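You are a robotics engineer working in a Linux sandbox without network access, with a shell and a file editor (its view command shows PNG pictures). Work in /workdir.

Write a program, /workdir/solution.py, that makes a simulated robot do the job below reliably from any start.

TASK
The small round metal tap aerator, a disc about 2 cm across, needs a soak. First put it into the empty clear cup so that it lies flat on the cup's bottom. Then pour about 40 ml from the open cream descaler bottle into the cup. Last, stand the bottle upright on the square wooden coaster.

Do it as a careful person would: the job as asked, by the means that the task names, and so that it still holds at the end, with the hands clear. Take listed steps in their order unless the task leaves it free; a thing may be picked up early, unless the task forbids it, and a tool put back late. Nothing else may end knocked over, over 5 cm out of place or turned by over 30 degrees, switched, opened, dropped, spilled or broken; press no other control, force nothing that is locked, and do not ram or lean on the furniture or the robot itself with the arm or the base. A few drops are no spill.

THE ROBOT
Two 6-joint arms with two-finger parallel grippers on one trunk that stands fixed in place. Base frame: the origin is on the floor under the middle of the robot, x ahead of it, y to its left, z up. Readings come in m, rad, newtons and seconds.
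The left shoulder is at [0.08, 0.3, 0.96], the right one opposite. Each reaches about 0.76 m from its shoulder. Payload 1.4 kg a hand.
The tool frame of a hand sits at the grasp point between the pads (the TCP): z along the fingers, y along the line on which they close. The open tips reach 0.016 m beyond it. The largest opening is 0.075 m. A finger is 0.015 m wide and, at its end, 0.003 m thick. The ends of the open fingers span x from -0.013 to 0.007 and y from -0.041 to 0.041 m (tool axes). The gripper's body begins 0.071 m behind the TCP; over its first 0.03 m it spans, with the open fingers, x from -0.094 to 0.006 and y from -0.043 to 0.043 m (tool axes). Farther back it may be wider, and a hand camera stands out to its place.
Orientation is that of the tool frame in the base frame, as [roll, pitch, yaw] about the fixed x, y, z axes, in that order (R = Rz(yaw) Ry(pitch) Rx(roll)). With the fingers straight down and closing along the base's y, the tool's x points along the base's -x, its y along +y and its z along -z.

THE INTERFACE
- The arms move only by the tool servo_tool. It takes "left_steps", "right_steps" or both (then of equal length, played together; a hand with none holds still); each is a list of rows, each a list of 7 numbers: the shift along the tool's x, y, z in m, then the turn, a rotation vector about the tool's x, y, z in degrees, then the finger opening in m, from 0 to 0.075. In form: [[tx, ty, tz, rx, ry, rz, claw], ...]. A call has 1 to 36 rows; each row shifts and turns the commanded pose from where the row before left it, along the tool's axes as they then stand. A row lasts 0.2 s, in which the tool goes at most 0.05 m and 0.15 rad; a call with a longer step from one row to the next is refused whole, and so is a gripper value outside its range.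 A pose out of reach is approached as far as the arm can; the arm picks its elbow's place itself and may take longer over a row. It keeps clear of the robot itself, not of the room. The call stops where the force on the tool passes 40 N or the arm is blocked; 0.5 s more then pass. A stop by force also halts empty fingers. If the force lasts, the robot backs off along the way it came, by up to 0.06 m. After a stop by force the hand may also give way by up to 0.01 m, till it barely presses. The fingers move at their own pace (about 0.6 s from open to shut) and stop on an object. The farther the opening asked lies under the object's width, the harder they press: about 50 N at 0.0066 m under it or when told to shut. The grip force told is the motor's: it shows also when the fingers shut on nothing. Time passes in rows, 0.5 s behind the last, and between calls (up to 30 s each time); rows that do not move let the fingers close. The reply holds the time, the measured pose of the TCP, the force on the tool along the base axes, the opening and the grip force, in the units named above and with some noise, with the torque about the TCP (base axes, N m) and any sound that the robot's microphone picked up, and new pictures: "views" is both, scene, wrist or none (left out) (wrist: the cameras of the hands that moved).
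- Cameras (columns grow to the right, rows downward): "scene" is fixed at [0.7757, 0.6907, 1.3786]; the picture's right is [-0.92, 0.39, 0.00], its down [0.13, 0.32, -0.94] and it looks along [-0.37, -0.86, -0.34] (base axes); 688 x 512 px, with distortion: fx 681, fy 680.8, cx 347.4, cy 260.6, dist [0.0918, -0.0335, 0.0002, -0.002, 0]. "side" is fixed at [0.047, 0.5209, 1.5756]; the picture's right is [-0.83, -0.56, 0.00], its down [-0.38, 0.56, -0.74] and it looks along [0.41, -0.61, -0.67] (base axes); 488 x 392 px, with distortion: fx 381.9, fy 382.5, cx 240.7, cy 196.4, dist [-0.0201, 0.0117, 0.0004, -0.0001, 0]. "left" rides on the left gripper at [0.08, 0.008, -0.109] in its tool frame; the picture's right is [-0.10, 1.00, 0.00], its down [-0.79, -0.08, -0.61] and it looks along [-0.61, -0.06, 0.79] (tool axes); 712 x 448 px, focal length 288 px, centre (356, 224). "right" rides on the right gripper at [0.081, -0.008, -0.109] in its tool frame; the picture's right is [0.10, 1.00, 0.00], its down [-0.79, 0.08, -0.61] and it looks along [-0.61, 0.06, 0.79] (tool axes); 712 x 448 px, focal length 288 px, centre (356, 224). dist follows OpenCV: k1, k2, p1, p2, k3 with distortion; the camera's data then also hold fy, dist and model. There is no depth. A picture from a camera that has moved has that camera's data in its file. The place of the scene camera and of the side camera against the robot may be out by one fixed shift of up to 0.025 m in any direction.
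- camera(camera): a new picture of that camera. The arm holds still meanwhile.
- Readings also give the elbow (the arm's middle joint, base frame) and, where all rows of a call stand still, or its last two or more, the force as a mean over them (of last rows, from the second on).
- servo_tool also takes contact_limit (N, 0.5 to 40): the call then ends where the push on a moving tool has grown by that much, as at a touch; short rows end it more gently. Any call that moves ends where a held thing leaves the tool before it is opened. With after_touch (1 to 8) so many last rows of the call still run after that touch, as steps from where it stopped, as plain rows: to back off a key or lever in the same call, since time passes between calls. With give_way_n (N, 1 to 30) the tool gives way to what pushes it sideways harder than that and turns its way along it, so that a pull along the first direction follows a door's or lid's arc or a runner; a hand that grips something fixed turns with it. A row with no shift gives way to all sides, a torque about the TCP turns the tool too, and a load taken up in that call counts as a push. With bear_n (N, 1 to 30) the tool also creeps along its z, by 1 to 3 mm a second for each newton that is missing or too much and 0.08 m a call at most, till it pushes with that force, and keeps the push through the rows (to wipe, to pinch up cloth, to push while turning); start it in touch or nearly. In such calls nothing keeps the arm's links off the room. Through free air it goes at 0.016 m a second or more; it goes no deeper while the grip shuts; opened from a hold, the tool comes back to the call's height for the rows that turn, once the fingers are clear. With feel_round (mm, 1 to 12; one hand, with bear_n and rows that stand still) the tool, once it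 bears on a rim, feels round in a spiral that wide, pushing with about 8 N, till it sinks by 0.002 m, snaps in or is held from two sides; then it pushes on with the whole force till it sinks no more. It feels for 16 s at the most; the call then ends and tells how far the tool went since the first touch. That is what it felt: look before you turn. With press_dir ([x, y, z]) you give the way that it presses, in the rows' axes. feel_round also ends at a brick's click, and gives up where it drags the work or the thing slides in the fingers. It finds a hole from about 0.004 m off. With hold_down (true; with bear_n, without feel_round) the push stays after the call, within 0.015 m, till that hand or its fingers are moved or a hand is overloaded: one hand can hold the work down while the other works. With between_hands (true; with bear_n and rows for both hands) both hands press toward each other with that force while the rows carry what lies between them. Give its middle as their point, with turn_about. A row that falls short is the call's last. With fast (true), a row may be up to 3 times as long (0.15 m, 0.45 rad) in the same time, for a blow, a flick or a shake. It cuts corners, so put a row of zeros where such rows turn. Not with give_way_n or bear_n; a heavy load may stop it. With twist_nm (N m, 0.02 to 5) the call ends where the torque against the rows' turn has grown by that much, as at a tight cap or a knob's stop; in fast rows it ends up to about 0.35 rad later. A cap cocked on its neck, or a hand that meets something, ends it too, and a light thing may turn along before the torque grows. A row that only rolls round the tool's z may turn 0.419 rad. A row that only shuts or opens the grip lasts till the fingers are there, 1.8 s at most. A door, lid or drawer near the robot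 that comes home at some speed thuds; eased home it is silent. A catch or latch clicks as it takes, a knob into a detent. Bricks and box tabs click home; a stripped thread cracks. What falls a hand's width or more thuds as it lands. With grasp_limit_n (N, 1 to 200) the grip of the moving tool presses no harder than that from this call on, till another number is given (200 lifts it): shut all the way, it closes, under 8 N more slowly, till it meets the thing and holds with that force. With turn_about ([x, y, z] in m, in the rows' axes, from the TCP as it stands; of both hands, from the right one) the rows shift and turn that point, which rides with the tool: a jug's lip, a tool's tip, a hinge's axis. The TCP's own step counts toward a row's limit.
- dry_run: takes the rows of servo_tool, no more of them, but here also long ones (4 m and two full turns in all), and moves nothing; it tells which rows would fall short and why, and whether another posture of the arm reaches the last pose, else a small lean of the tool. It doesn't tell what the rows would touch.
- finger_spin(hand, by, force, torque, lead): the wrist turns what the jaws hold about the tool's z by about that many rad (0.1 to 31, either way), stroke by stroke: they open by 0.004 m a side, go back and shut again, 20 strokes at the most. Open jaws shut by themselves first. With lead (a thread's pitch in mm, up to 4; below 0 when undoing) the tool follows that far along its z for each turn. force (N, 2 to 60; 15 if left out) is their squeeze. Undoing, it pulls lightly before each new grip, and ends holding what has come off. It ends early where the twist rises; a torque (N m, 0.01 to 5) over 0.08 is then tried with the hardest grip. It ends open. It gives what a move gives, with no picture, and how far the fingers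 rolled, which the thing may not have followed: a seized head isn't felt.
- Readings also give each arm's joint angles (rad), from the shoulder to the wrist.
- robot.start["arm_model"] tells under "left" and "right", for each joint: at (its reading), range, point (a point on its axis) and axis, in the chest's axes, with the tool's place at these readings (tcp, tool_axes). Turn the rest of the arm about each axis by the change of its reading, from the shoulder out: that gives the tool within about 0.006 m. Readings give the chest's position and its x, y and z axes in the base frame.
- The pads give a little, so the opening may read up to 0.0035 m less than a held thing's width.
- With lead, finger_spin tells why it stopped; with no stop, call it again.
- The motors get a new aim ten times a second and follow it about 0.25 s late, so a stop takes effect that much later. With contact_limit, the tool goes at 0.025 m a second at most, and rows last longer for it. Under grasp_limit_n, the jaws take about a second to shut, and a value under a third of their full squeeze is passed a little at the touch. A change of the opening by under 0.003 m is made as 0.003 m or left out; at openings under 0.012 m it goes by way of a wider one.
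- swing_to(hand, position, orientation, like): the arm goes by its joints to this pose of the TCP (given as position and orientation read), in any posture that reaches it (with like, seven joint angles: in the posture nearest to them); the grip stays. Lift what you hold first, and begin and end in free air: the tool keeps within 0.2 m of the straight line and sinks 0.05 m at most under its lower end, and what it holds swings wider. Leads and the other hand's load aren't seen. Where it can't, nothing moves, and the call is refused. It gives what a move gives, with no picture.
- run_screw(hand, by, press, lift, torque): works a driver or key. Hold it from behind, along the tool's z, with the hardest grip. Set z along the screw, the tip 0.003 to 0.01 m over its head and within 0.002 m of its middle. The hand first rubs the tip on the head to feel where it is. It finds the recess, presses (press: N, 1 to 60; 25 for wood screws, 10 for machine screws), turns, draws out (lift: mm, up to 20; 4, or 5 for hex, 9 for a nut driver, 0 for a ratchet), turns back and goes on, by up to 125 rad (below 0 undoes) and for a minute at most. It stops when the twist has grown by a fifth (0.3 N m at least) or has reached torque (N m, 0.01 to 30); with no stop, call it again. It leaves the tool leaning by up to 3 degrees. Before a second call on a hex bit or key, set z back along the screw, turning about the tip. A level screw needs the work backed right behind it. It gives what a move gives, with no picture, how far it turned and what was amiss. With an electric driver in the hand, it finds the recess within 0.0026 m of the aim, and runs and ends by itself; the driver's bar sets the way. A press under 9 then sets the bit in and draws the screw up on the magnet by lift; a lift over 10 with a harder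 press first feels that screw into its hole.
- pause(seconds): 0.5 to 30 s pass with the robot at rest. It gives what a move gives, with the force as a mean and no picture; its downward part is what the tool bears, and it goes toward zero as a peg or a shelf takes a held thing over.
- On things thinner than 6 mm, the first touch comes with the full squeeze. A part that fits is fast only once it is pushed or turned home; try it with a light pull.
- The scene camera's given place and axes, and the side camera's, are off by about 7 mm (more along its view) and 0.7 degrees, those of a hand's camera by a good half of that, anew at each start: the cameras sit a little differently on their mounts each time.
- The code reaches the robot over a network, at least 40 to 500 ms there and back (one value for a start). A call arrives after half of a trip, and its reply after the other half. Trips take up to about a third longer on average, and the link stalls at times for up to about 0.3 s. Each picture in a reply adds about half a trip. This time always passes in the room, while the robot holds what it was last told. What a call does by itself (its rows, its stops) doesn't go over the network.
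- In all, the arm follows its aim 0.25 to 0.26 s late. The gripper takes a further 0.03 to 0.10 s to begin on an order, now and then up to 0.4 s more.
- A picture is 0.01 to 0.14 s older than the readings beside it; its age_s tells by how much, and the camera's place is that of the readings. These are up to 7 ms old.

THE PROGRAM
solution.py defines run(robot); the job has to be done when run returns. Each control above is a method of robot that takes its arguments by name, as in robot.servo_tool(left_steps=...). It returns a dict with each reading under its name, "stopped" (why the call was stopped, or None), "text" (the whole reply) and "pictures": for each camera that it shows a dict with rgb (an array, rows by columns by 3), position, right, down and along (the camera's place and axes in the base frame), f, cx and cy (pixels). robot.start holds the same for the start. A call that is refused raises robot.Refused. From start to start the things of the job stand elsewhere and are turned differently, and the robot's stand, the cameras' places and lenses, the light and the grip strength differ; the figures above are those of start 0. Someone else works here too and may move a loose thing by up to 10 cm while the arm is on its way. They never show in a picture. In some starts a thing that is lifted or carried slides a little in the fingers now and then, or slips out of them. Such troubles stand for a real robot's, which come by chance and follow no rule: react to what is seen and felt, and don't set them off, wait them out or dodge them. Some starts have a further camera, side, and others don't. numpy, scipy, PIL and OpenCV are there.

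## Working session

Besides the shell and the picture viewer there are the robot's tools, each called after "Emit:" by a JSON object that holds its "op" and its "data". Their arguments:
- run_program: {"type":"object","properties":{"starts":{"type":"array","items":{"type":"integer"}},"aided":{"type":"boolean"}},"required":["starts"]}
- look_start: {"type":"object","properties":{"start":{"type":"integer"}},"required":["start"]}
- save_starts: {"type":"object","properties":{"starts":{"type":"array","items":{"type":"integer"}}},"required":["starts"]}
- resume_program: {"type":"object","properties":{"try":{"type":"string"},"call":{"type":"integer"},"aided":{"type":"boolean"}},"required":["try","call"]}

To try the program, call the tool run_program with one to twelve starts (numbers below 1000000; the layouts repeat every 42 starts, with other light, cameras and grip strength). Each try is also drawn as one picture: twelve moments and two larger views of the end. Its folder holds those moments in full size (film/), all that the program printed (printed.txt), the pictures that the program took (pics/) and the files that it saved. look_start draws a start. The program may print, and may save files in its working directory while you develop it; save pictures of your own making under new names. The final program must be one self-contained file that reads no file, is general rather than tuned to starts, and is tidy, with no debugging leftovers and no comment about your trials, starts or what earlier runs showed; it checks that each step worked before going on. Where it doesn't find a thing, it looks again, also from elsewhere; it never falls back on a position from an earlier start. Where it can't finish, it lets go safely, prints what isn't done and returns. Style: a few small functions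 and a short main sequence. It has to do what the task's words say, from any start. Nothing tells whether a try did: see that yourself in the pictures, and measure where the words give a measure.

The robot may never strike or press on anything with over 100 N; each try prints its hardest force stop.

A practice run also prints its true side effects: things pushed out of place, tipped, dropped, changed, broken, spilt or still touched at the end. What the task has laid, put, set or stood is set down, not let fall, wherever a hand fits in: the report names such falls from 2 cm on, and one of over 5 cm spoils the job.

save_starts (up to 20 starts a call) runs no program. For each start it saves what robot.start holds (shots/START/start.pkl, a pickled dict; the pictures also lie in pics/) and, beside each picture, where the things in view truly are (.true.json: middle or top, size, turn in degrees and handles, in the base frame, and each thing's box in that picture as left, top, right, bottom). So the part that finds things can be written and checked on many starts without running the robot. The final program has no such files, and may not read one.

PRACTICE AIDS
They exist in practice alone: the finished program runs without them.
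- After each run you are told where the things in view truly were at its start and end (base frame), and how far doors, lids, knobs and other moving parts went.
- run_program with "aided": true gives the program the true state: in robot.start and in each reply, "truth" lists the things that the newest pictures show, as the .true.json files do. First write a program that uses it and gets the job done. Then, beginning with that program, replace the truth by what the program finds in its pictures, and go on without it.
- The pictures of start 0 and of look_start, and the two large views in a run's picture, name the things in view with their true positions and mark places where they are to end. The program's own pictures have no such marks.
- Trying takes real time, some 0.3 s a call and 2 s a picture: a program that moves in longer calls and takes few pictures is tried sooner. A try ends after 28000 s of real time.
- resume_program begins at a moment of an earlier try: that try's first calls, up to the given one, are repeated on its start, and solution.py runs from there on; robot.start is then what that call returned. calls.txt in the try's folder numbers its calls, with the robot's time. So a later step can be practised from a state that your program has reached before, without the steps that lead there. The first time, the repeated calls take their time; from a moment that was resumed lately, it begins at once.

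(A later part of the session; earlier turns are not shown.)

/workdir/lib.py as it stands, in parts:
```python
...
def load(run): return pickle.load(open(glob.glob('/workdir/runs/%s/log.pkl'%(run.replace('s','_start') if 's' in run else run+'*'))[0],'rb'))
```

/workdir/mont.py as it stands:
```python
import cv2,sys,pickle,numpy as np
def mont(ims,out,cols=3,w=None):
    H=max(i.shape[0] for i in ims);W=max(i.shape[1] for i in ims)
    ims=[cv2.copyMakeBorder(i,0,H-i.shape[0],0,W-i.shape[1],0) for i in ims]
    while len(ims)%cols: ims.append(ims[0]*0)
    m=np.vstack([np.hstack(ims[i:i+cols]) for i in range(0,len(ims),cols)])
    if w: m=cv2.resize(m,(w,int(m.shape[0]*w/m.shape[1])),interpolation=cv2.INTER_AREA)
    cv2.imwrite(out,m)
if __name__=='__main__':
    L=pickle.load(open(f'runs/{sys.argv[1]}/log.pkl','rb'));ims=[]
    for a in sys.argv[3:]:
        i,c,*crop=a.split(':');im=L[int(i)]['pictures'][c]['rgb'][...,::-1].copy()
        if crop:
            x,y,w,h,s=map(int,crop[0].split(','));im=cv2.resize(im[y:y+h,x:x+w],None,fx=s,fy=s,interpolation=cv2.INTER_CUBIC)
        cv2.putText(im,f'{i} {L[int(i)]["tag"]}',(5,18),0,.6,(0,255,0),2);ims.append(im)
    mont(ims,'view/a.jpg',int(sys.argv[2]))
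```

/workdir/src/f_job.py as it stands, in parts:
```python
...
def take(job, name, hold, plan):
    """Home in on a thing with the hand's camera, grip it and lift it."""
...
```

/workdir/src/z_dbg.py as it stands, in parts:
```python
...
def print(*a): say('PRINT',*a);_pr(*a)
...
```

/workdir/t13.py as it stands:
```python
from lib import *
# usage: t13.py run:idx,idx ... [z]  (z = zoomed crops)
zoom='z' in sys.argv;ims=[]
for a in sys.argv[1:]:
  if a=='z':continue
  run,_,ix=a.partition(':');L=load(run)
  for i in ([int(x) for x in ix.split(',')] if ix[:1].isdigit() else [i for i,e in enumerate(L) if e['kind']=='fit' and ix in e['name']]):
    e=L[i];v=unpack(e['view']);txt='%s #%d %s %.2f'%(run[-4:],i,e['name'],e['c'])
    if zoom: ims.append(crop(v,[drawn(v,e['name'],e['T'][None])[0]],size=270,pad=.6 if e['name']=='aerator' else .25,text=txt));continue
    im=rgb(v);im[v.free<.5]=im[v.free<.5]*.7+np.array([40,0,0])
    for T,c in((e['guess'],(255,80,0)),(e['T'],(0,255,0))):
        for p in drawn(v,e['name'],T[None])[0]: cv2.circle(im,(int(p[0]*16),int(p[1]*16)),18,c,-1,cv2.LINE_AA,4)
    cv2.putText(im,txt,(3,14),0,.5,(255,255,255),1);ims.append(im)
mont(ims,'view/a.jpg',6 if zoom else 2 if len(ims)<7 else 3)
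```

Emit:
{"op": "run_program", "data": {"starts": [0,2,6,7,9,10,11,12], "aided": true}}

```text
start 0: the program ran to its end; ended at 185 s after 163 calls; force stops 0; side effects: none; picture: runs/019_start0/film.png
truly, at the start (base frame, m): tap aerator middle [0.425, -0.021, 0.906], turned 65.0 degrees; dosing cup middle [0.607, 0.037, 0.93], turned -147.0 degrees; descaler bottle middle [0.683, -0.151, 0.965], turned 32.0 degrees; split wooden coaster middle [0.538, -0.224, 0.906], turned 74.0 degrees; paint pad middle [0.43, 0.21, 0.927], turned -90.0 degrees; touch-up paint tray middle [0.43, 0.46, 0.91], turned -90.0 degrees; pressure sprayer middle [0.53, -0.411, 1.006], turned -90.0 degrees; right tool drawer middle [0.536, -0.23, 0.761], slid to 0.0 (shut 0.0, open 0.336); left tool drawer middle [0.536, 0.43, 0.761], slid to 0.0 (shut 0.0, open 0.336); glue gun switch middle [0.622, 0.362, 0.935], turned to -0.0 degrees (shut 0.0, open 40.0); sprayer vent key middle [0.576, -0.41, 1.056], slid to -0.0 (shut 0.0, open 0.003); glue gun middle [0.669, 0.35, 0.915], turned -90.0 degrees; sprayer pump handle middle [0.53, -0.41, 1.141], slid to -0.0 (shut 0.0, open 0.09); sprayer thumb trigger middle [0.53, -0.472, 1.105], slid to -0.0 (shut 0.0, open 0.003); glue gun trigger middle [0.672, 0.367, 0.915], slid to -0.0 (shut 0.0, open 0.014); dish soap bottle flip lid middle [0.134, -0.682, 0.776], turned to -0.0 degrees (shut 0.0, open 150.0)
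truly, at the end (base frame, m): tap aerator middle [0.612, 0.049, 0.91], turned 85.0 degrees; dosing cup middle [0.609, 0.04, 0.93], turned -148.0 degrees; descaler bottle middle [0.545, -0.215, 0.977], turned 45.0 degrees; split wooden coaster middle [0.538, -0.224, 0.906], turned 74.0 degrees; sprayer pump handle middle [0.53, -0.41, 1.141], slid to -0.0 (shut 0.0, open 0.09); paint pad middle [0.43, 0.21, 0.927], turned -90.0 degrees; sprayer thumb trigger middle [0.53, -0.472, 1.105], slid to -0.0 (shut 0.0, open 0.003); pressure sprayer middle [0.53, -0.411, 1.006], turned -90.0 degrees; sprayer vent key middle [0.576, -0.41, 1.056], slid to -0.0 (shut 0.0, open 0.003); touch-up paint tray middle [0.43, 0.46, 0.91], turned -90.0 degrees; glue gun switch middle [0.622, 0.362, 0.935], turned to -0.0 degrees (shut 0.0, open 40.0); glue gun middle [0.669, 0.35, 0.915], turned -90.0 degrees; glue gun trigger middle [0.672, 0.367, 0.915], slid to -0.0 (shut 0.0, open 0.014)
truly, parts that move: right tool drawer slides from 0 (shut) to 336 (open) mm: 0 at the start, 0 to 0 on the way, 0 at the end; left tool drawer slides from 0 (shut) to 336 (open) mm: 0 at the start, 0 to 0 on the way, 0 at the end; glue gun switch turns from 0 (shut) to 40 (open) degrees: -0 at the start, -0 to -0 on the way, -0 at the end; sprayer vent key slides from 0 (shut) to 3 (open) mm: -0 at the start, -0 to -0 on the way, -0 at the end; sprayer pump handle slides from 0 (shut) to 90 (open) mm: -0 at the start, -0 to -0 on the way, -0 at the end; sprayer thumb trigger slides from 0 (shut) to 3 (open) mm: -0 at the start, -0 to -0 on the way, -0 at the end; glue gun trigger slides from 0 (shut) to 14 (open) mm: -0 at the start, -0 to -0 on the way, -0 at the end; dish soap bottle flip lid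 turns from 0 (shut) to 150 (open) degrees: -0 at the start, -0 to -0 on the way, -0 at the end

start 2: the program ran to its end; ended at 488 s after 195 calls; force stops 0; side effects: none; picture: runs/019_start2/film.png
truly, at the start (base frame, m): tap aerator middle [0.484, 0.037, 0.906], turned 58.0 degrees; dosing cup middle [0.452, -0.062, 0.93], turned 83.0 degrees; descaler bottle middle [0.651, -0.279, 0.965], turned -108.0 degrees; split wooden coaster middle [0.481, -0.269, 0.906], turned -68.0 degrees; touch-up paint tray middle [0.48, 0.41, 0.91], turned -90.0 degrees; paint pad middle [0.48, 0.111, 0.927], turned -90.0 degrees; right tool drawer middle [0.586, -0.28, 0.761], slid to 0.0 (shut 0.0, open 0.336); left tool drawer middle [0.586, 0.38, 0.761], slid to 0.0 (shut 0.0, open 0.336); trimmer battery middle [0.53, 0.55, 0.932], turned -90.0 degrees; pressure sprayer middle [0.58, -0.51, 1.006], turned -90.0 degrees; glue gun middle [0.719, 0.3, 0.915], turned -90.0 degrees; sprayer vent key middle [0.626, -0.509, 1.056], slid to -0.0 (shut 0.0, open 0.003); sprayer pump handle middle [0.58, -0.509, 1.141], slid to -0.0 (shut 0.0, open 0.09); sprayer thumb trigger middle [0.58, -0.571, 1.105], slid to -0.0 (shut 0.0, open 0.003)
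truly, at the end (base frame, m): tap aerator middle [0.455, -0.053, 0.914], turned -44.0 degrees; dosing cup middle [0.448, -0.061, 0.93], turned 86.0 degrees; descaler bottle middle [0.651, -0.279, 0.965], turned -108.0 degrees; split wooden coaster middle [0.481, -0.269, 0.906], turned -68.0 degrees; paint pad middle [0.48, 0.111, 0.927], turned -90.0 degrees; touch-up paint tray middle [0.48, 0.41, 0.91], turned -90.0 degrees; sprayer pump handle middle [0.58, -0.509, 1.141], slid to -0.0 (shut 0.0, open 0.09); pressure sprayer middle [0.58, -0.51, 1.006], turned -90.0 degrees; sprayer vent key middle [0.626, -0.509, 1.056], slid to -0.0 (shut 0.0, open 0.003); glue gun switch middle [0.672, 0.312, 0.935], turned to -0.0 degrees (shut 0.0, open 40.0); sprayer thumb trigger middle [0.58, -0.571, 1.105], slid to -0.0 (shut 0.0, open 0.003); trimmer battery middle [0.53, 0.55, 0.932], turned -90.0 degrees; glue gun middle [0.719, 0.3, 0.915], turned -90.0 degrees
truly, parts that move: right tool drawer slides from 0 (shut) to 336 (open) mm: 0 at the start, 0 to 0 on the way, 0 at the end; left tool drawer slides from 0 (shut) to 336 (open) mm: 0 at the start, 0 to 0 on the way, 0 at the end; sprayer vent key slides from 0 (shut) to 3 (open) mm: -0 at the start, -0 to -0 on the way, -0 at the end; sprayer pump handle slides from 0 (shut) to 90 (open) mm: -0 at the start, -0 to -0 on the way, -0 at the end; sprayer thumb trigger slides from 0 (shut) to 3 (open) mm: -0 at the start, -0 to -0 on the way, -0 at the end; glue gun switch turns from 0 (shut) to 40 (open) degrees: -0 at the start, -0 to -0 on the way, -0 at the end; glue gun trigger slides from 0 (shut) to 14 (open) mm: -0 at the start, -0 to -0 on the way, -0 at the end; lantern switch turns from 0 (shut) to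 40 (open) degrees: 0 at the start, 0 to 0 on the way, 0 at the end
Starting over from here: the aerator is not seen to lie flat in the cup
Starting over from here: the aerator is not to be seen
Starting over from here: the aerator is not to be seen
Starting over from here: the aerator is not to be seen
Starting over from here: the aerator is not to be seen
Starting over from here: the aerator is not to be seen
Not done: put aerator in cup, pour descaler, stand bottle on coaster

start 6: the program ran to its end; ended at 298 s after 116 calls; force stops 0; side effects: none; picture: runs/019_start6/film.png
truly, at the start (base frame, m): tap aerator middle [0.425, 0.199, 0.906], turned 145.0 degrees; dosing cup middle [0.642, -0.05, 0.93], turned 131.0 degrees; descaler bottle middle [0.624, -0.234, 0.965], turned 94.0 degrees; split wooden coaster middle [0.505, -0.205, 0.906], turned -77.0 degrees; paint pad middle [0.48, 0.224, 0.927], turned -90.0 degrees; touch-up paint tray middle [0.48, 0.46, 0.91], turned -90.0 degrees; pressure sprayer middle [0.58, -0.397, 1.006], turned -90.0 degrees; right tool drawer middle [0.586, -0.23, 0.761], slid to 0.0 (shut 0.0, open 0.336); left tool drawer middle [0.586, 0.43, 0.761], slid to 0.0 (shut 0.0, open 0.336); glue gun switch middle [0.672, 0.362, 0.935], turned to -0.0 degrees (shut 0.0, open 40.0); sprayer vent key middle [0.626, -0.396, 1.056], slid to -0.0 (shut 0.0, open 0.003); trimmer battery middle [0.53, 0.6, 0.932], turned -90.0 degrees; sprayer pump handle middle [0.58, -0.396, 1.141], slid to -0.0 (shut 0.0, open 0.09); glue gun middle [0.719, 0.35, 0.915], turned -90.0 degrees; soap bar middle [0.169, -0.686, 0.973], turned 179.0 degrees; glue gun trigger middle [0.722, 0.367, 0.915], slid to -0.0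 (shut 0.0, open 0.014)
truly, at the end (base frame, m): tap aerator middle [0.425, 0.199, 0.906], turned 145.0 degrees; dosing cup middle [0.642, -0.05, 0.93], turned 131.0 degrees; descaler bottle middle [0.624, -0.234, 0.965], turned 94.0 degrees; split wooden coaster middle [0.505, -0.205, 0.906], turned -77.0 degrees; paint pad middle [0.48, 0.224, 0.927], turned -90.0 degrees; touch-up paint tray middle [0.48, 0.46, 0.91], turned -90.0 degrees; glue gun switch middle [0.672, 0.362, 0.935], turned to -0.0 degrees (shut 0.0, open 40.0); glue gun middle [0.719, 0.35, 0.915], turned -90.0 degrees; left tool drawer middle [0.586, 0.43, 0.761], slid to 0.0 (shut 0.0, open 0.336); glue gun trigger middle [0.722, 0.367, 0.915], slid to -0.0 (shut 0.0, open 0.014); descaler cap middle [0.75, -0.03, 0.91], turned 0.0 degrees
truly, parts that move: right tool drawer slides from 0 (shut) to 336 (open) mm: 0 at the start, 0 to 0 on the way, 0 at the end; left tool drawer slides from 0 (shut) to 336 (open) mm: 0 at the start, 0 to 0 on the way, 0 at the end; glue gun switch turns from 0 (shut) to 40 (open) degrees: -0 at the start, -0 to -0 on the way, -0 at the end; sprayer vent key slides from 0 (shut) to 3 (open) mm: -0 at the start, -0 to -0 on the way, -0 at the end; sprayer pump handle slides from 0 (shut) to 90 (open) mm: -0 at the start, -0 to -0 on the way, -0 at the end; glue gun trigger slides from 0 (shut) to 14 (open) mm: -0 at the start, -0 to -0 on the way, -0 at the end; sprayer thumb trigger slides from 0 (shut) to 3 (open) mm: -0 at the start, -0 to -0 on the way, -0 at the end
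Starting over from here: the right hand was held up: out of reach
Starting over from here: the right hand was held up: out of reach
Starting over from here: the right hand was held up: out of reach
Starting over from here: the right hand was held up: out of reach
Starting over from here: the right hand was held up: out of reach
Starting over from here: the right hand was held up: out of reach
Not done: put aerator in cup, pour descaler, stand bottle on coaster

start 7: the program ran to its end; ended at 221 s after 166 calls; force stops 0; side effects: none; picture: runs/019_start7/film.png
truly, at the start (base frame, m): tap aerator middle [0.546, 0.07, 0.906], turned 76.0 degrees; dosing cup middle [0.508, -0.061, 0.93], turned 118.0 degrees; descaler bottle middle [0.605, -0.028, 0.965], turned -133.0 degrees; split wooden coaster middle [0.585, -0.169, 0.906], turned -83.0 degrees; paint pad middle [0.481, 0.27, 0.927], turned -90.0 degrees; touch-up paint tray middle [0.53, 0.46, 0.91], turned -90.0 degrees; pressure sprayer middle [0.581, -0.351, 1.006], turned -90.0 degrees; right tool drawer middle [0.636, -0.23, 0.761], slid to 0.0 (shut 0.0, open 0.336); sprayer vent key middle [0.627, -0.35, 1.056], slid to -0.0 (shut 0.0, open 0.003); sprayer thumb trigger middle [0.581, -0.412, 1.105], slid to -0.0 (shut 0.0, open 0.003); left tool drawer middle [0.636, 0.43, 0.761], slid to 0.0 (shut 0.0, open 0.336); sprayer pump handle middle [0.581, -0.35, 1.141], slid to -0.0 (shut 0.0, open 0.09); dish soap bottle flip lid middle [0.234, -0.682, 0.776], turned to -0.0 degrees (shut 0.0, open 150.0); soap bar middle [0.219, -0.686, 0.973], turned 179.0 degrees; trimmer battery middle [0.58, 0.6, 0.932], turned -90.0 degrees; soap bar middle [0.216, -0.686, 1.0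], turned -177.0 degrees
truly, at the end (base frame, m): tap aerator middle [0.509, -0.062, 0.91], turned 73.0 degrees; dosing cup middle [0.508, -0.061, 0.93], turned 118.0 degrees; descaler bottle middle [0.586, -0.17, 0.977], turned -139.0 degrees; split wooden coaster middle [0.585, -0.169, 0.906], turned -82.0 degrees; sprayer pump handle middle [0.581, -0.35, 1.141], slid to -0.0 (shut 0.0, open 0.09); paint pad middle [0.481, 0.27, 0.927], turned -90.0 degrees; sprayer thumb trigger middle [0.581, -0.412, 1.105], slid to -0.0 (shut 0.0, open 0.003); pressure sprayer middle [0.581, -0.351, 1.006], turned -90.0 degrees; sprayer vent key middle [0.627, -0.35, 1.056], slid to -0.0 (shut 0.0, open 0.003); touch-up paint tray middle [0.53, 0.46, 0.91], turned -90.0 degrees
truly, parts that move: right tool drawer slides from 0 (shut) to 336 (open) mm: 0 at the start, 0 to 0 on the way, 0 at the end; sprayer vent key slides from 0 (shut) to 3 (open) mm: -0 at the start, -0 to -0 on the way, -0 at the end; sprayer thumb trigger slides from 0 (shut) to 3 (open) mm: -0 at the start, -0 to -0 on the way, -0 at the end; left tool drawer slides from 0 (shut) to 336 (open) mm: 0 at the start, 0 to 0 on the way, 0 at the end; sprayer pump handle slides from 0 (shut) to 90 (open) mm: -0 at the start, -0 to -0 on the way, -0 at the end; dish soap bottle flip lid turns from 0 (shut) to 150 (open) degrees: -0 at the start, -0 to -0 on the way, -0 at the end; glue gun switch turns from 0 (shut) to 40 (open) degrees: -0 at the start, -0 to -0 on the way, -0 at the end; glue gun trigger slides from 0 (shut) to 14 (open) mm: -0 at the start, -0 to -0 on the way, -0 at the end

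start 9: the program ran to its end; ended at 285 s after 166 calls; force stops 0; side effects: spilled 11 ml or g; something was spilt; picture: runs/019_start9/film.png
truly, at the start (base frame, m): tap aerator middle [0.568, 0.106, 0.906], turned -177.0 degrees; dosing cup middle [0.711, 0.003, 0.93], turned 17.0 degrees; descaler bottle middle [0.773, -0.154, 0.965], turned -12.0 degrees; split wooden coaster middle [0.55, -0.128, 0.906], turned -86.0 degrees; paint pad middle [0.58, 0.238, 0.927], turned -90.0 degrees; touch-up paint tray middle [0.58, 0.46, 0.91], turned -90.0 degrees; pressure sprayer middle [0.68, -0.383, 1.006], turned -90.0 degrees; right tool drawer middle [0.686, -0.23, 0.761], slid to 0.0 (shut 0.0, open 0.336); left tool drawer middle [0.686, 0.43, 0.761], slid to 0.0 (shut 0.0, open 0.336); sprayer vent key middle [0.726, -0.382, 1.056], slid to -0.0 (shut 0.0, open 0.003); trimmer battery middle [0.63, 0.6, 0.932], turned -90.0 degrees; glue gun switch middle [0.772, 0.362, 0.935], turned to -0.0 degrees (shut 0.0, open 40.0); sprayer thumb trigger middle [0.68, -0.444, 1.105], slid to -0.0 (shut 0.0, open 0.003); sprayer pump handle middle [0.68, -0.382, 1.141], slid to -0.0 (shut 0.0, open 0.09); glue gun middle [0.819, 0.35, 0.915], turned -90.0 degrees; dish soap bottle flip lid middle [0.284, -0.682, 0.776], turned to -0.0 degrees (shut 0.0, open 150.0)
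truly, at the end (base frame, m): tap aerator middle [0.704, 0.009, 0.91], turned -74.0 degrees; dosing cup middle [0.711, 0.003, 0.93], turned 17.0 degrees; descaler bottle middle [0.554, -0.122, 0.977], turned -17.0 degrees; split wooden coaster middle [0.55, -0.128, 0.906], turned -86.0 degrees; paint pad middle [0.58, 0.238, 0.927], turned -90.0 degrees; sprayer pump handle middle [0.68, -0.382, 1.141], slid to -0.0 (shut 0.0, open 0.09); sprayer thumb trigger middle [0.68, -0.444, 1.105], slid to -0.0 (shut 0.0, open 0.003); pressure sprayer middle [0.68, -0.383, 1.006], turned -90.0 degrees; touch-up paint tray middle [0.58, 0.46, 0.91], turned -90.0 degrees; sprayer vent key middle [0.726, -0.382, 1.056], slid to -0.0 (shut 0.0, open 0.003)
truly, parts that move: right tool drawer slides from 0 (shut) to 336 (open) mm: 0 at the start, 0 to 0 on the way, 0 at the end; left tool drawer slides from 0 (shut) to 336 (open) mm: 0 at the start, 0 to 0 on the way, 0 at the end; sprayer vent key slides from 0 (shut) to 3 (open) mm: -0 at the start, -0 to -0 on the way, -0 at the end; glue gun switch turns from 0 (shut) to 40 (open) degrees: -0 at the start, -0 to -0 on the way, -0 at the end; sprayer thumb trigger slides from 0 (shut) to 3 (open) mm: -0 at the start, -0 to -0 on the way, -0 at the end; sprayer pump handle slides from 0 (shut) to 90 (open) mm: -0 at the start, -0 to -0 on the way, -0 at the end; dish soap bottle flip lid turns from 0 (shut) to 150 (open) degrees: -0 at the start, -0 to -0 on the way, -0 at the end; glue gun trigger slides from 0 (shut) to 14 (open) mm: -0 at the start, -0 to -0 on the way, -0 at the end
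Starting over from here: the right hand was held up: stopped in row 5 (right hand): the held thing left the tool; the commanded pose is now the measured one
Starting over from here: something slipped out of the right hand

start 10: the program ran to its end; ended at 316 s after 218 calls; force stops 0; side effects: none; picture: runs/019_start10/film.png
truly, at the start (base frame, m): tap aerator middle [0.542, 0.067, 0.906], turned 163.0 degrees; dosing cup middle [0.603, -0.024, 0.93], turned 119.0 degrees; descaler bottle middle [0.738, 0.03, 0.965], turned 163.0 degrees; split wooden coaster middle [0.681, -0.152, 0.906], turned 86.0 degrees; paint pad middle [0.58, 0.226, 0.927], turned -90.0 degrees; touch-up paint tray middle [0.58, 0.46, 0.91], turned -90.0 degrees; pressure sprayer middle [0.68, -0.395, 1.006], turned -90.0 degrees; right tool drawer middle [0.686, -0.23, 0.761], slid to 0.0 (shut 0.0, open 0.336); left tool drawer middle [0.686, 0.43, 0.761], slid to 0.0 (shut 0.0, open 0.336); sprayer vent key middle [0.726, -0.394, 1.056], slid to -0.0 (shut 0.0, open 0.003); glue gun switch middle [0.772, 0.362, 0.935], turned to -0.0 degrees (shut 0.0, open 40.0); trimmer battery middle [0.63, 0.6, 0.932], turned -90.0 degrees; sprayer thumb trigger middle [0.68, -0.456, 1.105], slid to -0.0 (shut 0.0, open 0.003); sprayer pump handle middle [0.68, -0.394, 1.141], slid to -0.0 (shut 0.0, open 0.09); glue gun middle [0.819, 0.35, 0.915], turned -90.0 degrees; dish soap bottle flip lid middle [0.284, -0.682, 0.776], turned to -0.0 degrees (shut 0.0, open 150.0)
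truly, at the end (base frame, m): dosing cup middle [0.601, -0.025, 0.93], turned 124.0 degrees; descaler bottle middle [0.694, -0.152, 0.977], turned 138.0 degrees; split wooden coaster middle [0.681, -0.152, 0.906], turned 86.0 degrees; paint pad middle [0.58, 0.226, 0.927], turned -90.0 degrees; sprayer pump handle middle [0.68, -0.394, 1.141], slid to -0.0 (shut 0.0, open 0.09); sprayer thumb trigger middle [0.68, -0.456, 1.105], slid to -0.0 (shut 0.0, open 0.003); touch-up paint tray middle [0.58, 0.46, 0.91], turned -90.0 degrees; pressure sprayer middle [0.68, -0.395, 1.006], turned -90.0 degrees; sprayer vent key middle [0.726, -0.394, 1.056], slid to -0.0 (shut 0.0, open 0.003)
truly, parts that move: right tool drawer slides from 0 (shut) to 336 (open) mm: 0 at the start, 0 to 0 on the way, 0 at the end; left tool drawer slides from 0 (shut) to 336 (open) mm: 0 at the start, 0 to 0 on the way, 0 at the end; sprayer vent key slides from 0 (shut) to 3 (open) mm: -0 at the start, -0 to -0 on the way, -0 at the end; glue gun switch turns from 0 (shut) to 40 (open) degrees: -0 at the start, -0 to -0 on the way, -0 at the end; sprayer thumb trigger slides from 0 (shut) to 3 (open) mm: -0 at the start, -0 to -0 on the way, -0 at the end; sprayer pump handle slides from 0 (shut) to 90 (open) mm: -0 at the start, -0 to -0 on the way, -0 at the end; dish soap bottle flip lid turns from 0 (shut) to 150 (open) degrees: -0 at the start, -0 to -0 on the way, -0 at the end; lantern switch turns from 0 (shut) to 40 (open) degrees: 0 at the start, 0 to 0 on the way, 0 at the end
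Starting over from here: the right hand was held up: stopped in row 7 (right hand): the held thing left the tool; the commanded pose is now the measured one
Starting over from here: something slipped out of the right hand

start 11: the program ran to its end; ended at 195 s after 173 calls; force stops 0; side effects: none; picture: runs/019_start11/film.png
truly, at the start (base frame, m): tap aerator middle [0.506, 0.165, 0.906], turned 114.0 degrees; dosing cup middle [0.452, -0.021, 0.93], turned -8.0 degrees; descaler bottle middle [0.614, -0.074, 0.965], turned 135.0 degrees; split wooden coaster middle [0.418, -0.132, 0.906], turned 122.0 degrees; paint pad middle [0.38, 0.258, 0.927], turned -90.0 degrees; touch-up paint tray middle [0.38, 0.51, 0.91], turned -90.0 degrees; pressure sprayer middle [0.48, -0.363, 1.006], turned -90.0 degrees; sprayer pump handle middle [0.48, -0.362, 1.141], slid to -0.0 (shut 0.0, open 0.09); soap bar middle [0.067, -0.706, 1.0], turned 179.0 degrees; sprayer vent key middle [0.526, -0.362, 1.056], slid to -0.0 (shut 0.0, open 0.003); glue gun middle [0.619, 0.4, 0.915], turned -90.0 degrees; dish soap bottle flip lid middle [0.084, -0.632, 0.776], turned to -0.0 degrees (shut 0.0, open 150.0); soap bar middle [0.069, -0.776, 1.0], turned -177.0 degrees; glue gun trigger middle [0.622, 0.417, 0.915], slid to -0.0 (shut 0.0, open 0.014); left tool drawer middle [0.486, 0.48, 0.761], slid to 0.0 (shut 0.0, open 0.336); trimmer battery middle [0.43, 0.65, 0.932], turned -90.0 degrees
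truly, at the end (base frame, m): tap aerator middle [0.455, -0.021, 0.91], turned 65.0 degrees; dosing cup middle [0.452, -0.021, 0.93], turned -9.0 degrees; descaler bottle middle [0.428, -0.133, 0.977], turned 132.0 degrees; split wooden coaster middle [0.418, -0.132, 0.906], turned 122.0 degrees; sprayer pump handle middle [0.48, -0.362, 1.141], slid to -0.0 (shut 0.0, open 0.09); sprayer thumb trigger middle [0.48, -0.424, 1.105], slid to -0.0 (shut 0.0, open 0.003); paint pad middle [0.38, 0.258, 0.927], turned -90.0 degrees; sprayer vent key middle [0.526, -0.362, 1.056], slid to -0.0 (shut 0.0, open 0.003); pressure sprayer middle [0.48, -0.363, 1.006], turned -90.0 degrees; glue gun switch middle [0.572, 0.412, 0.935], turned to -0.0 degrees (shut 0.0, open 40.0); touch-up paint tray middle [0.38, 0.51, 0.91], turned -90.0 degrees; glue gun middle [0.619, 0.4, 0.915], turned -90.0 degrees; glue gun trigger middle [0.622, 0.417, 0.915], slid to -0.0 (shut 0.0, open 0.014); lantern middle [0.72, 0.2, 0.966], turned 0.0 degrees
truly, parts that move: sprayer pump handle slides from 0 (shut) to 90 (open) mm: -0 at the start, -0 to -0 on the way, -0 at the end; sprayer vent key slides from 0 (shut) to 3 (open) mm: -0 at the start, -0 to -0 on the way, -0 at the end; dish soap bottle flip lid turns from 0 (shut) to 150 (open) degrees: -0 at the start, -0 to -0 on the way, -0 at the end; glue gun trigger slides from 0 (shut) to 14 (open) mm: -0 at the start, -0 to -0 on the way, -0 at the end; left tool drawer slides from 0 (shut) to 336 (open) mm: 0 at the start, 0 to 0 on the way, 0 at the end; glue gun switch turns from 0 (shut) to 40 (open) degrees: -0 at the start, -0 to -0 on the way, -0 at the end; sprayer thumb trigger slides from 0 (shut) to 3 (open) mm: -0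 at the start, -0 to -0 on the way, -0 at the end; parts drawer e1 slides from 0 (shut) to 105 (open) mm: 0 at the start, 0 to 0 on the way, 0 at the end

start 12: the program ran to its end; ended at 428 s after 193 calls; force stops 0; side effects: none; picture: runs/019_start12/film.png
truly, at the start (base frame, m): tap aerator middle [0.687, 0.137, 0.906], turned -90.0 degrees; dosing cup middle [0.525, -0.035, 0.93], turned 12.0 degrees; descaler bottle middle [0.694, -0.066, 0.965], turned -49.0 degrees; split wooden coaster middle [0.522, -0.171, 0.906], turned -54.0 degrees; touch-up paint tray middle [0.53, 0.41, 0.91], turned -90.0 degrees; paint pad middle [0.53, 0.184, 0.927], turned -90.0 degrees; right tool drawer middle [0.636, -0.28, 0.761], slid to 0.0 (shut 0.0, open 0.336); left tool drawer middle [0.636, 0.38, 0.761], slid to 0.0 (shut 0.0, open 0.336); pressure sprayer middle [0.63, -0.437, 1.006], turned -90.0 degrees; trimmer battery middle [0.58, 0.55, 0.932], turned -90.0 degrees; glue gun switch middle [0.722, 0.312, 0.935], turned to -0.0 degrees (shut 0.0, open 40.0); glue gun middle [0.769, 0.3, 0.915], turned -90.0 degrees; sprayer vent key middle [0.676, -0.436, 1.056], slid to -0.0 (shut 0.0, open 0.003); sprayer pump handle middle [0.63, -0.436, 1.141], slid to -0.0 (shut 0.0, open 0.09); glue gun trigger middle [0.772, 0.317, 0.915], slid to -0.0 (shut 0.0, open 0.014); sprayer thumb trigger middle [0.63, -0.498, 1.105], slid to -0.0 (shut 0.0, open 0.003)
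truly, at the end (base frame, m): tap aerator middle [0.518, -0.04, 0.914], turned 127.0 degrees; dosing cup middle [0.524, -0.035, 0.93], turned 11.0 degrees; descaler bottle middle [0.694, -0.066, 0.965], turned -49.0 degrees; split wooden coaster middle [0.522, -0.171, 0.906], turned -54.0 degrees; paint pad middle [0.53, 0.184, 0.927], turned -90.0 degrees; sprayer pump handle middle [0.63, -0.436, 1.141], slid to -0.0 (shut 0.0, open 0.09); touch-up paint tray middle [0.53, 0.41, 0.91], turned -90.0 degrees; sprayer thumb trigger middle [0.63, -0.498, 1.105], slid to -0.0 (shut 0.0, open 0.003); pressure sprayer middle [0.63, -0.437, 1.006], turned -90.0 degrees; sprayer vent key middle [0.676, -0.436, 1.056], slid to -0.0 (shut 0.0, open 0.003)
truly, parts that move: right tool drawer slides from 0 (shut) to 336 (open) mm: 0 at the start, 0 to 0 on the way, 0 at the end; left tool drawer slides from 0 (shut) to 336 (open) mm: 0 at the start, 0 to 0 on the way, 0 at the end; glue gun switch turns from 0 (shut) to 40 (open) degrees: -0 at the start, -0 to -0 on the way, -0 at the end; sprayer vent key slides from 0 (shut) to 3 (open) mm: -0 at the start, -0 to -0 on the way, -0 at the end; sprayer pump handle slides from 0 (shut) to 90 (open) mm: -0 at the start, -0 to -0 on the way, -0 at the end; glue gun trigger slides from 0 (shut) to 14 (open) mm: -0 at the start, -0 to -0 on the way, -0 at the end; sprayer thumb trigger slides from 0 (shut) to 3 (open) mm: -0 at the start, -0 to -0 on the way, -0 at the end; lantern battery bay spring contact slides from 0 (shut) to 4 (open) mm: -0 at the start, -0 to -0 on the way, -0 at the end
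Starting over from here: the aerator is not seen to lie flat in the cup
Starting over from here: the aerator is not to be seen
Starting over from here: the aerator is not to be seen
Starting over from here: the aerator is not to be seen
Starting over from here: the aerator is not to be seen
Starting over from here: the aerator is not to be seen
Not done: put aerator in cup, pour descaler, stand bottle on coaster
```

```bash
cd /workdir; for s in 2 12; do echo == $s; sed -n '1,/PRINT/p' runs/019_start$s/out.txt | cut -c1-200 | grep -v camera_off; done; echo; sed -n '1,/PRINT/p' runs/019_start6/out.txt | cut -c1-250; python3 t13.py 019s2:1,2,3,4,5,6 019s12:1,2,3,4,5,6 z
```

```text
== 2
 12  16.0 survey#0 {'pad': (10.0, -24.0), 'pad end': (0.49, 0.123), 'aerator': (11.0, -7.0), 'coaster': (-1.0, 4.0), 'bottle': (9.0, -26.0), 'cap': (0.72, -0.095), 'cup': (3.0, 2.0), 'sprayer': (-5.0,
 12  16.0 prepare (0 calls) risk 0.75 side -1 take [0.495 0.023 0.919] 89/37 put [ 0.451 -0.063  0.966] 31/40
 13  38.5 set_fingers (1 calls) right 0.045 -> 0.0449
 14  44.3 travel (1 calls) right to [ 0.487 -0.024  0.975] 89/37 err [-0.6 -1.7  8.7]
 15  44.3 fit#1 aerator 2.98 moved [-17.7  -8.    1.9] lean [ 7.3 -0.9] vs truth [ -6.7 -15.    7.9] tilt 0
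 16  47.3 settle (1 calls) right err [ 0.2 -0.8  1.4] bias [0. 0. 6.]
 17  47.3 fit#2 aerator 3.13 moved [ 2.  -0.8 -3.1] lean [ 5.8 -1.2] vs truth [ -4.8 -15.8   4.8] tilt 0
 30  66.8 touch_down (13 calls) right err [-0.3  0.2 -6.5] bias [ -0.1  -0.3 -11.5]
 31  66.8 fit#3 aerator 2.42 moved [ 2.9 -0.7 -2.3] lean [ 6.  -2.3] vs truth [ -1.9 -16.5   2.5] tilt 0
 32  71.1 MOVED aerator [0.484, 0.037, 0.906] [0.479, 0.038, 0.906] 2
 32  71.1 set_fingers (1 calls) right 0.000 -> 0.0201
 34  74.0 settle (2 calls) right err [-3.2 -1.4 -9.6] bias [-1.5 -1.5  2.4]
 34  74.0 take (22 calls) aerator grip [ 4.8  0.  13.8]
 35  80.0 travel (1 calls) right to [ 0.425 -0.078  0.999] 31/40 err [0.7 0.  2.5]
 36  80.0 fit#4 cup 1.53 moved [-14.2  -7.5 -10. ] lean [ 5.  -2.3] vs truth [-11.2  -5.5  -4. ] tilt 0
 38  83.2 settle (2 calls) right err [0.3 0.6 1. ] bias [-0.1  0.1 -2.9]
 39  83.2 fit#5 cup 1.37 moved [ 0.2 -1.3 -0.7] lean [ 3.6 -2.5] vs truth [-11.1  -6.8  -4.7] tilt 0
 40  85.6 settle (1 calls) right err [-0.1  0.8  0.8] bias [-0.1  0.1 -2.9]
 41  87.7 MOVED aerator [0.45, -0.058, 0.957] [0.458, -0.054, 0.914] 90
 41  87.7 set_fingers (1 calls) right 0.028 -> 0.0281
 43  90.4 fit#6 aerator 0.87 moved [-1.   3.8  0.8] lean [-2.6 -0.2] vs truth [-15.  -12.    0.1] tilt 90
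 43  90.4 PRINT Starting over from here: the aerator is not seen to lie flat in the cup
== 12
 12  14.3 survey#0 {'aerator': (-2.0, -17.0), 'sprayer': (15.0, -8.0), 'pad': (5.0, -32.0), 'pad end': (0.535, 0.188), 'bottle': (6.0, -14.0), 'cap': (0.81, -0.09), 'coaster': (-2.0, -14.0), 'cup': (0
 12  14.3 prepare (0 calls) risk 0.69 side 1 take [0.678 0.118 0.919] 13/52 put [ 0.521 -0.047  0.966] -36/54
 13  35.6 set_fingers (1 calls) left 0.045 -> 0.0451
 14  39.3 travel (1 calls) left to [0.624 0.105 0.962] 13/52 err [-3.1  4.   6.9]
 15  39.3 fit#1 aerator 3.73 moved [-3.1 10.9  2.9] lean [-3.   1.6] vs truth [-5.1 -6.1  8.9] tilt 0
 17  43.0 settle (2 calls) left err [-0.6 -1.1  2.9] bias [ 4.2 -0.3 -0.4]
 18  43.0 fit#2 aerator 3.64 moved [ 1.6  4.7 -0.5] lean [-2.2  1.2] vs truth [-3.4 -1.4  8.4] tilt 0
 27  58.2 touch_down (9 calls) left err [ 1.6 -0.2 -6.9] bias [ 0.9  1.3 -5.5]
 28  58.2 fit#3 aerator 3.24 moved [ 1.5  1.1 -1.4] lean [2.2 2.6] vs truth [-1.9 -0.3  7.1] tilt 0
 29  61.3 set_fingers (1 calls) left 0.000 -> 0.0200
 31  65.2 settle (2 calls) left err [-1.5  1.1 -7.2] bias [-0.9  1.   6.4]
 31  65.2 take (19 calls) aerator grip [ 6.7  0.  13.1]
 32  71.3 travel (1 calls) left to [ 0.495 -0.028  1.   ] -36/54 err [ 2.   3.9 -0.2]
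 33  71.3 fit#4 cup 2.01 moved [-6.8 13.8  7.1] lean [-2.   2.7] vs truth [-6.8 -1.2 13.1] tilt 0
 35  73.4 settle (2 calls) left err [-1.4  0.7 -0.1] bias [ 2.7 -1.   1.8]
 36  73.4 fit#5 cup 2.20 moved [ 2.   2.2 -1.1] lean [-1.9  2.9] vs truth [-4.8  1.1 12. ] tilt 0
 38  75.8 settle (2 calls) left err [ 0.1 -0.6  0.4] bias [ 1.4  0.2 -5.1]
 39  77.6 MOVED aerator [0.52, -0.033, 0.962] [0.519, -0.041, 0.914] 90
 39  77.6 set_fingers (1 calls) left 0.028 -> 0.0281
 41  80.0 fit#6 aerator 1.01 moved [ 5.1 -9.8  2.6] lean [-3.1  2.4] vs truth [ 7.3 -3.7 17.6] tilt 90
 41  80.0 PRINT Starting over from here: the aerator is not seen to lie flat in the cup

  6  10.9 camera_offset (0 calls) (array([-0.1,  2.2,  4.7]), np.float64(3.14))
 10  16.0 camera_offset (0 calls) (array([1.6, 0.9, 1.6]), np.float64(3.33))
 12  16.0 survey#0 {'coaster': (0.0, 0.0), 'cup': (13.0, -15.0), 'pad': (10.0, -22.0), 'pad end': (0.49, 0.238), 'cap': (0.76, -0.045), 'bottle': (1.0, -16.0), 'sprayer': (-10.0, -23.0), 'aerator': (10.0, -4.0)}
 12  16.0 prepare (0 calls) risk 0.62 side -1 take [0.428 0.193 0.919] 15/50 put [ 0.65  -0.067  0.966] 21/52
 13  38.3 set_fingers (1 calls) right 0.045 -> 0.0450
 14  43.4 TEXT right hand out of reach, approached as far as the arm can: row 19 (row 19: the arm would meet the other arm; short by 0.005 m and 0.0 rad)
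 14  43.4 travel (1 calls) right to [0.377 0.179 0.964] 15/50 err [-17.2 -22.   12.3]
 15  43.4 fit#1 aerator 3.08 moved [-14.4   9.2   6.5] lean [ 0.8 -6.7] vs truth [-4.4  5.2 12.5] tilt 0
 16  45.2 TEXT right hand out of reach, approached as far as the arm can: row 1 (row 1: the arm would meet the other arm; short by 0.015 m and 0.0 rad)
 16  45.2 PRINT Starting over from here: the right hand was held up: out of reach
```

View /workdir/view/a.jpg

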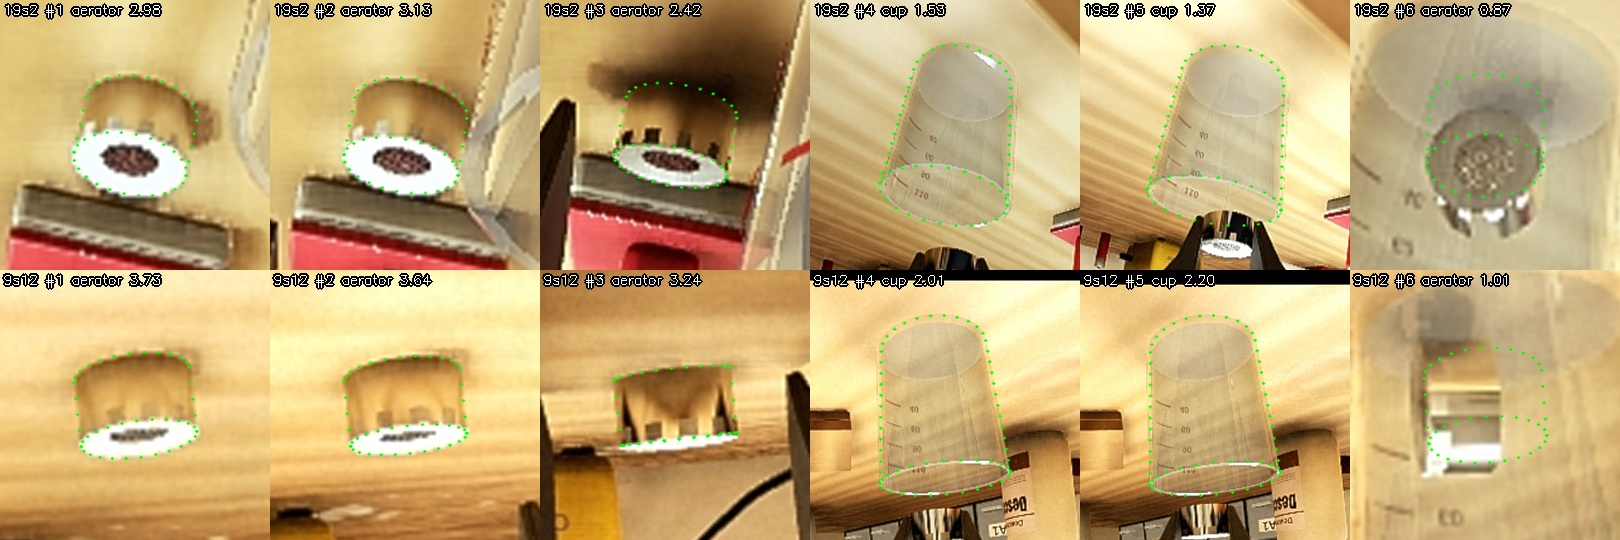

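```bash
cd /workdir && cat > t37.py <<'E'
from lib import *
for d in sorted(sum((glob.glob('runs/%s*'%a) for a in sys.argv[1:]),[])):
  if not os.path.exists(d+'/log.pkl'): continue
  L=pickle.load(open(d+'/log.pkl','rb'));F=[e for e in L if e['kind']=='fit']
  for k in range(3,len(F)):
    if F[k]['name']=='aerator' and F[k-1]['name']=='cup':
        a=[e for e in F[:k] if e['name']=='aerator'][-1];c=F[k-1];side=min((1,-1),key=lambda s:np.linalg.norm(c['arms'][s][:3,3]-c['view']['eye']))
        Ra,Rc=a['arms'][side][:3,:3],c['arms'][side][:3,:3];ua,uc=Ra.T@a['T'][:3,2],Rc.T@c['T'][:3,2]
        ang=lambda u:np.degrees([np.arctan2(-u[0],-u[2]),np.arcsin(u[1])]).round(1)
        print(d[5:],'take(tilt,roll)',ang(ua),'put',ang(uc),'held tilt',c['view']['truth']['aerator']['tilt'],c['view']['truth']['aerator']['centre'],'->',F[k]['view']['truth']['aerator']['tilt'],'%.2f'%F[k]['c'])
E
python3 t37.py 012 013 014 019; for s in 9 10; do echo == $s; grep -v "camera_off\|level#" runs/019_start$s/out.txt | cut -c1-180 | grep -B12 -A8 -m1 PRINT; done
```

```text
012_start1 take(tilt,roll) [45.8 -2.2] put [44.9 -1.3] held tilt 1 [0.528, -0.146, 0.975] -> 0 2.52
013_start1 take(tilt,roll) [48.2 -3.3] put [45.9 -3.6] held tilt 3 [0.529, -0.146, 0.976] -> 90 0.86
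013_start13 take(tilt,roll) [30.3 -3.1] put [29.  -0.7] held tilt 0 [0.481, -0.111, 0.972] -> 0 3.02
013_start3 take(tilt,roll) [30.   4.2] put [30.3  2.1] held tilt 4 [0.524, 0.119, 0.971] -> 0 3.02
013_start4 take(tilt,roll) [43.1 -1.8] put [41.5 -0.9] held tilt 1 [0.457, 0.119, 0.978] -> 0 2.83
014_start16 take(tilt,roll) [48.6 -1.1] put [61.  -0.5] held tilt 12 [0.689, 0.028, 0.977] -> 90 0.96
014_start4 take(tilt,roll) [43.8 -2. ] put [44.3 -0.8] held tilt 1 [0.454, 0.12, 0.978] -> 0 2.75
014_start5 take(tilt,roll) [25.2 -2.2] put [23.3 -2.8] held tilt 1 [0.485, 0.094, 0.976] -> 0 2.95
014_start8 take(tilt,roll) [54.5 -0.3] put [63.5  1. ] held tilt 7 [0.697, 0.16, 0.978] -> 90 0.78
019_start0 take(tilt,roll) [45.2  3. ] put [48.3  0.4] held tilt 4 [0.597, 0.04, 0.978] -> 0 2.61
019_start10 take(tilt,roll) [45.2 -2.2] put [46.  -1.2] held tilt 1 [0.6, -0.022, 0.976] -> 0 2.51
019_start11 take(tilt,roll) [30.2 -1.5] put [34.1 -1.1] held tilt 1 [0.447, -0.015, 0.979] -> 0 1.61
019_start12 take(tilt,roll) [55.8  1.6] put [51.   0.9] held tilt 1 [0.511, -0.032, 0.98] -> 90 1.01
019_start2 take(tilt,roll) [35.9 -6.3] put [41.9 -4.1] held tilt 6 [0.44, -0.061, 0.975] -> 90 0.87
019_start7 take(tilt,roll) [37.8  0.4] put [41.2  1.1] held tilt 2 [0.5, -0.064, 0.976] -> 0 2.88
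019_start9 take(tilt,roll) [51.5 -0.7] put [64.6 -1.8] held tilt 13 [0.692, 0.009, 0.977] -> 180 2.81
== 9
 46  75.6 fit#6 aerator 2.81 moved [-6.6  4.7 -2.7] lean [ 0.1 -1.6] vs truth [ 4.8  8.3 -8.6] tilt 180
 47  79.7 travel (1 calls) left to [0.331 0.244 1.158] -23/33 err [ 3.7 -0.6  1.4]
 48  81.5 set_fingers (1 calls) left 0.075 -> 0.0746
 48  81.5 plan_relay (0 calls) ('bottle', array([ 0.66, -0.06,  0.9 ]), np.float64(0.04955140814738271), -1)
 49  84.7 set_fingers (1 calls) right 0.065 -> 0.0649
 50  89.6 travel (1 calls) right to [ 0.646 -0.163  1.01 ] 13/48 err [ 0.3 -0.1 11.6]
 51  89.6 fit#7 bottle 2.17 moved [ 11.2 -16.3   1. ] lean [-1.  -0.5] vs truth [3.2 2.7 7. ] tilt 0
 54  94.7 settle (2 calls) right err [-0.8  0.6 -1.3] bias [ 2.2 -0.1 -3.1]
 55  94.7 fit#8 bottle 2.32 moved [ 4.7 -2.6  2.1] lean [-5.2 -2.3] vs truth [7.9 0.1 9.2] tilt 0
 56  97.6 settle (1 calls) right err [1.1 1.3 3.7] bias [ 2.2 -0.1 -3.1]
 57 100.2 set_fingers (1 calls) right 0.000 -> 0.0364
 59 103.9 TEXT stopped in row 5 (right hand): the held thing left the tool; the commanded pose is now the measured one
 59 103.9 PRINT Starting over from here: the right hand was held up: stopped in row 5 (right hand): the held thing left the tool; the commanded pose is now the measured one
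 60 107.4 PRINT Starting over from here: something slipped out of the right hand
 61 108.7 travel (1 calls) left to [0.331 0.244 1.158] -23/33 err [3.4 0.1 2.7]
 62 110.3 set_fingers (1 calls) left 0.075 -> 0.0746
 63 117.1 travel (1 calls) right to [ 0.331 -0.244  1.158] 23/33 err [3.2 0.3 2.8]
 64 119.1 set_fingers (1 calls) right 0.075 -> 0.0750
 74 125.6 survey#9 {'pad': (-5.0, -11.0), 'pad end': (0.575, 0.263), 'cap': (-20.0, 5.0), 'coaster': (-10.0, 8.0), 'sprayer': (-30.0, 18.0), 'bottle': (-12.0, 21.0), 'cup': (-26.0,
 74 125.6 prepare (0 calls) risk 0.66 side -1 take [ 0.733 -0.136  0.967] 21/70 put [ 0.538 -0.121  0.979] 20/70
 75 143.7 set_fingers (1 calls) right 0.075 -> 0.0750
== 10
 80 132.9 travel (1 calls) right to [0.558 0.036 1.01 ] 34/48 err [ 0.2 -0.7 11.4]
 81 132.9 fit#11 bottle 2.73 moved [-1.4  9.   9.2] lean [ 0.5 -2.3] vs truth [-2.7  8.3 15.2] tilt 0
 84 137.9 settle (2 calls) right err [ 1.  -0.3  1.9] bias [ 0.1  2.2 -5.1]
 85 137.9 fit#12 bottle 2.56 moved [-2.3  1.9  3.6] lean [-0.3 -3.1] vs truth [-5.  10.2 18.8] tilt 0
 86 140.7 settle (1 calls) right err [ 0.2 -1.3  0.3] bias [ 0.1  2.2 -5.1]
 87 142.9 set_fingers (1 calls) right 0.000 -> 0.0598
 89 146.2 settle (2 calls) right err [-1.5 -1.5 -8.6] bias [-0.6  1.8 16.7]
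 89 146.2 take (11 calls) bottle grip [62.6  0.  25.4]
 90 146.2 fit#13 bottle 2.65 moved [-4.3  2.5 -5.4] lean [ 1.2 -3.1] vs truth [-8.6  7.2 16.7] tilt 3
 90 146.2 check_grip (1 calls) grip [68.4  4.4 25.6] [ -3.5 -23.9]
 90 146.2 plan_watched_pour (0 calls) 0.19 yaw 57 swing 59 watch 0.40 [0.622 0.114 0.996] -47/48
 91 149.4 TEXT stopped in row 7 (right hand): the held thing left the tool; the commanded pose is now the measured one
 91 149.4 PRINT Starting over from here: the right hand was held up: stopped in row 7 (right hand): the held thing left the tool; the commanded pose is now the measured one
 92 153.8 PRINT Starting over from here: something slipped out of the right hand
 93 155.1 travel (1 calls) left to [0.331 0.244 1.158] -23/33 err [-1.2 -0.5  5.1]
 94 156.7 set_fingers (1 calls) left 0.075 -> 0.0749
 95 163.8 travel (1 calls) right to [ 0.331 -0.244  1.158] 23/33 err [-0.9  2.   4. ]
 96 166.0 set_fingers (1 calls) right 0.075 -> 0.0746
106 172.9 survey#14 {'pad': (15.0, -9.0), 'pad end': (0.595, 0.253), 'coaster': (4.0, -3.0), 'cap': (25.0, -10.0), 'bottle': (-2.0, -2.0), 'sprayer': (5.0, -15.0), 'cup': (17.0, -1
106 172.9 prepare (0 calls) risk 0.63 side -1 take [0.604 0.038 0.967] 54/70 put [ 0.683 -0.155  0.979] 13/70
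107 191.6 set_fingers (1 calls) right 0.075 -> 0.0746
```

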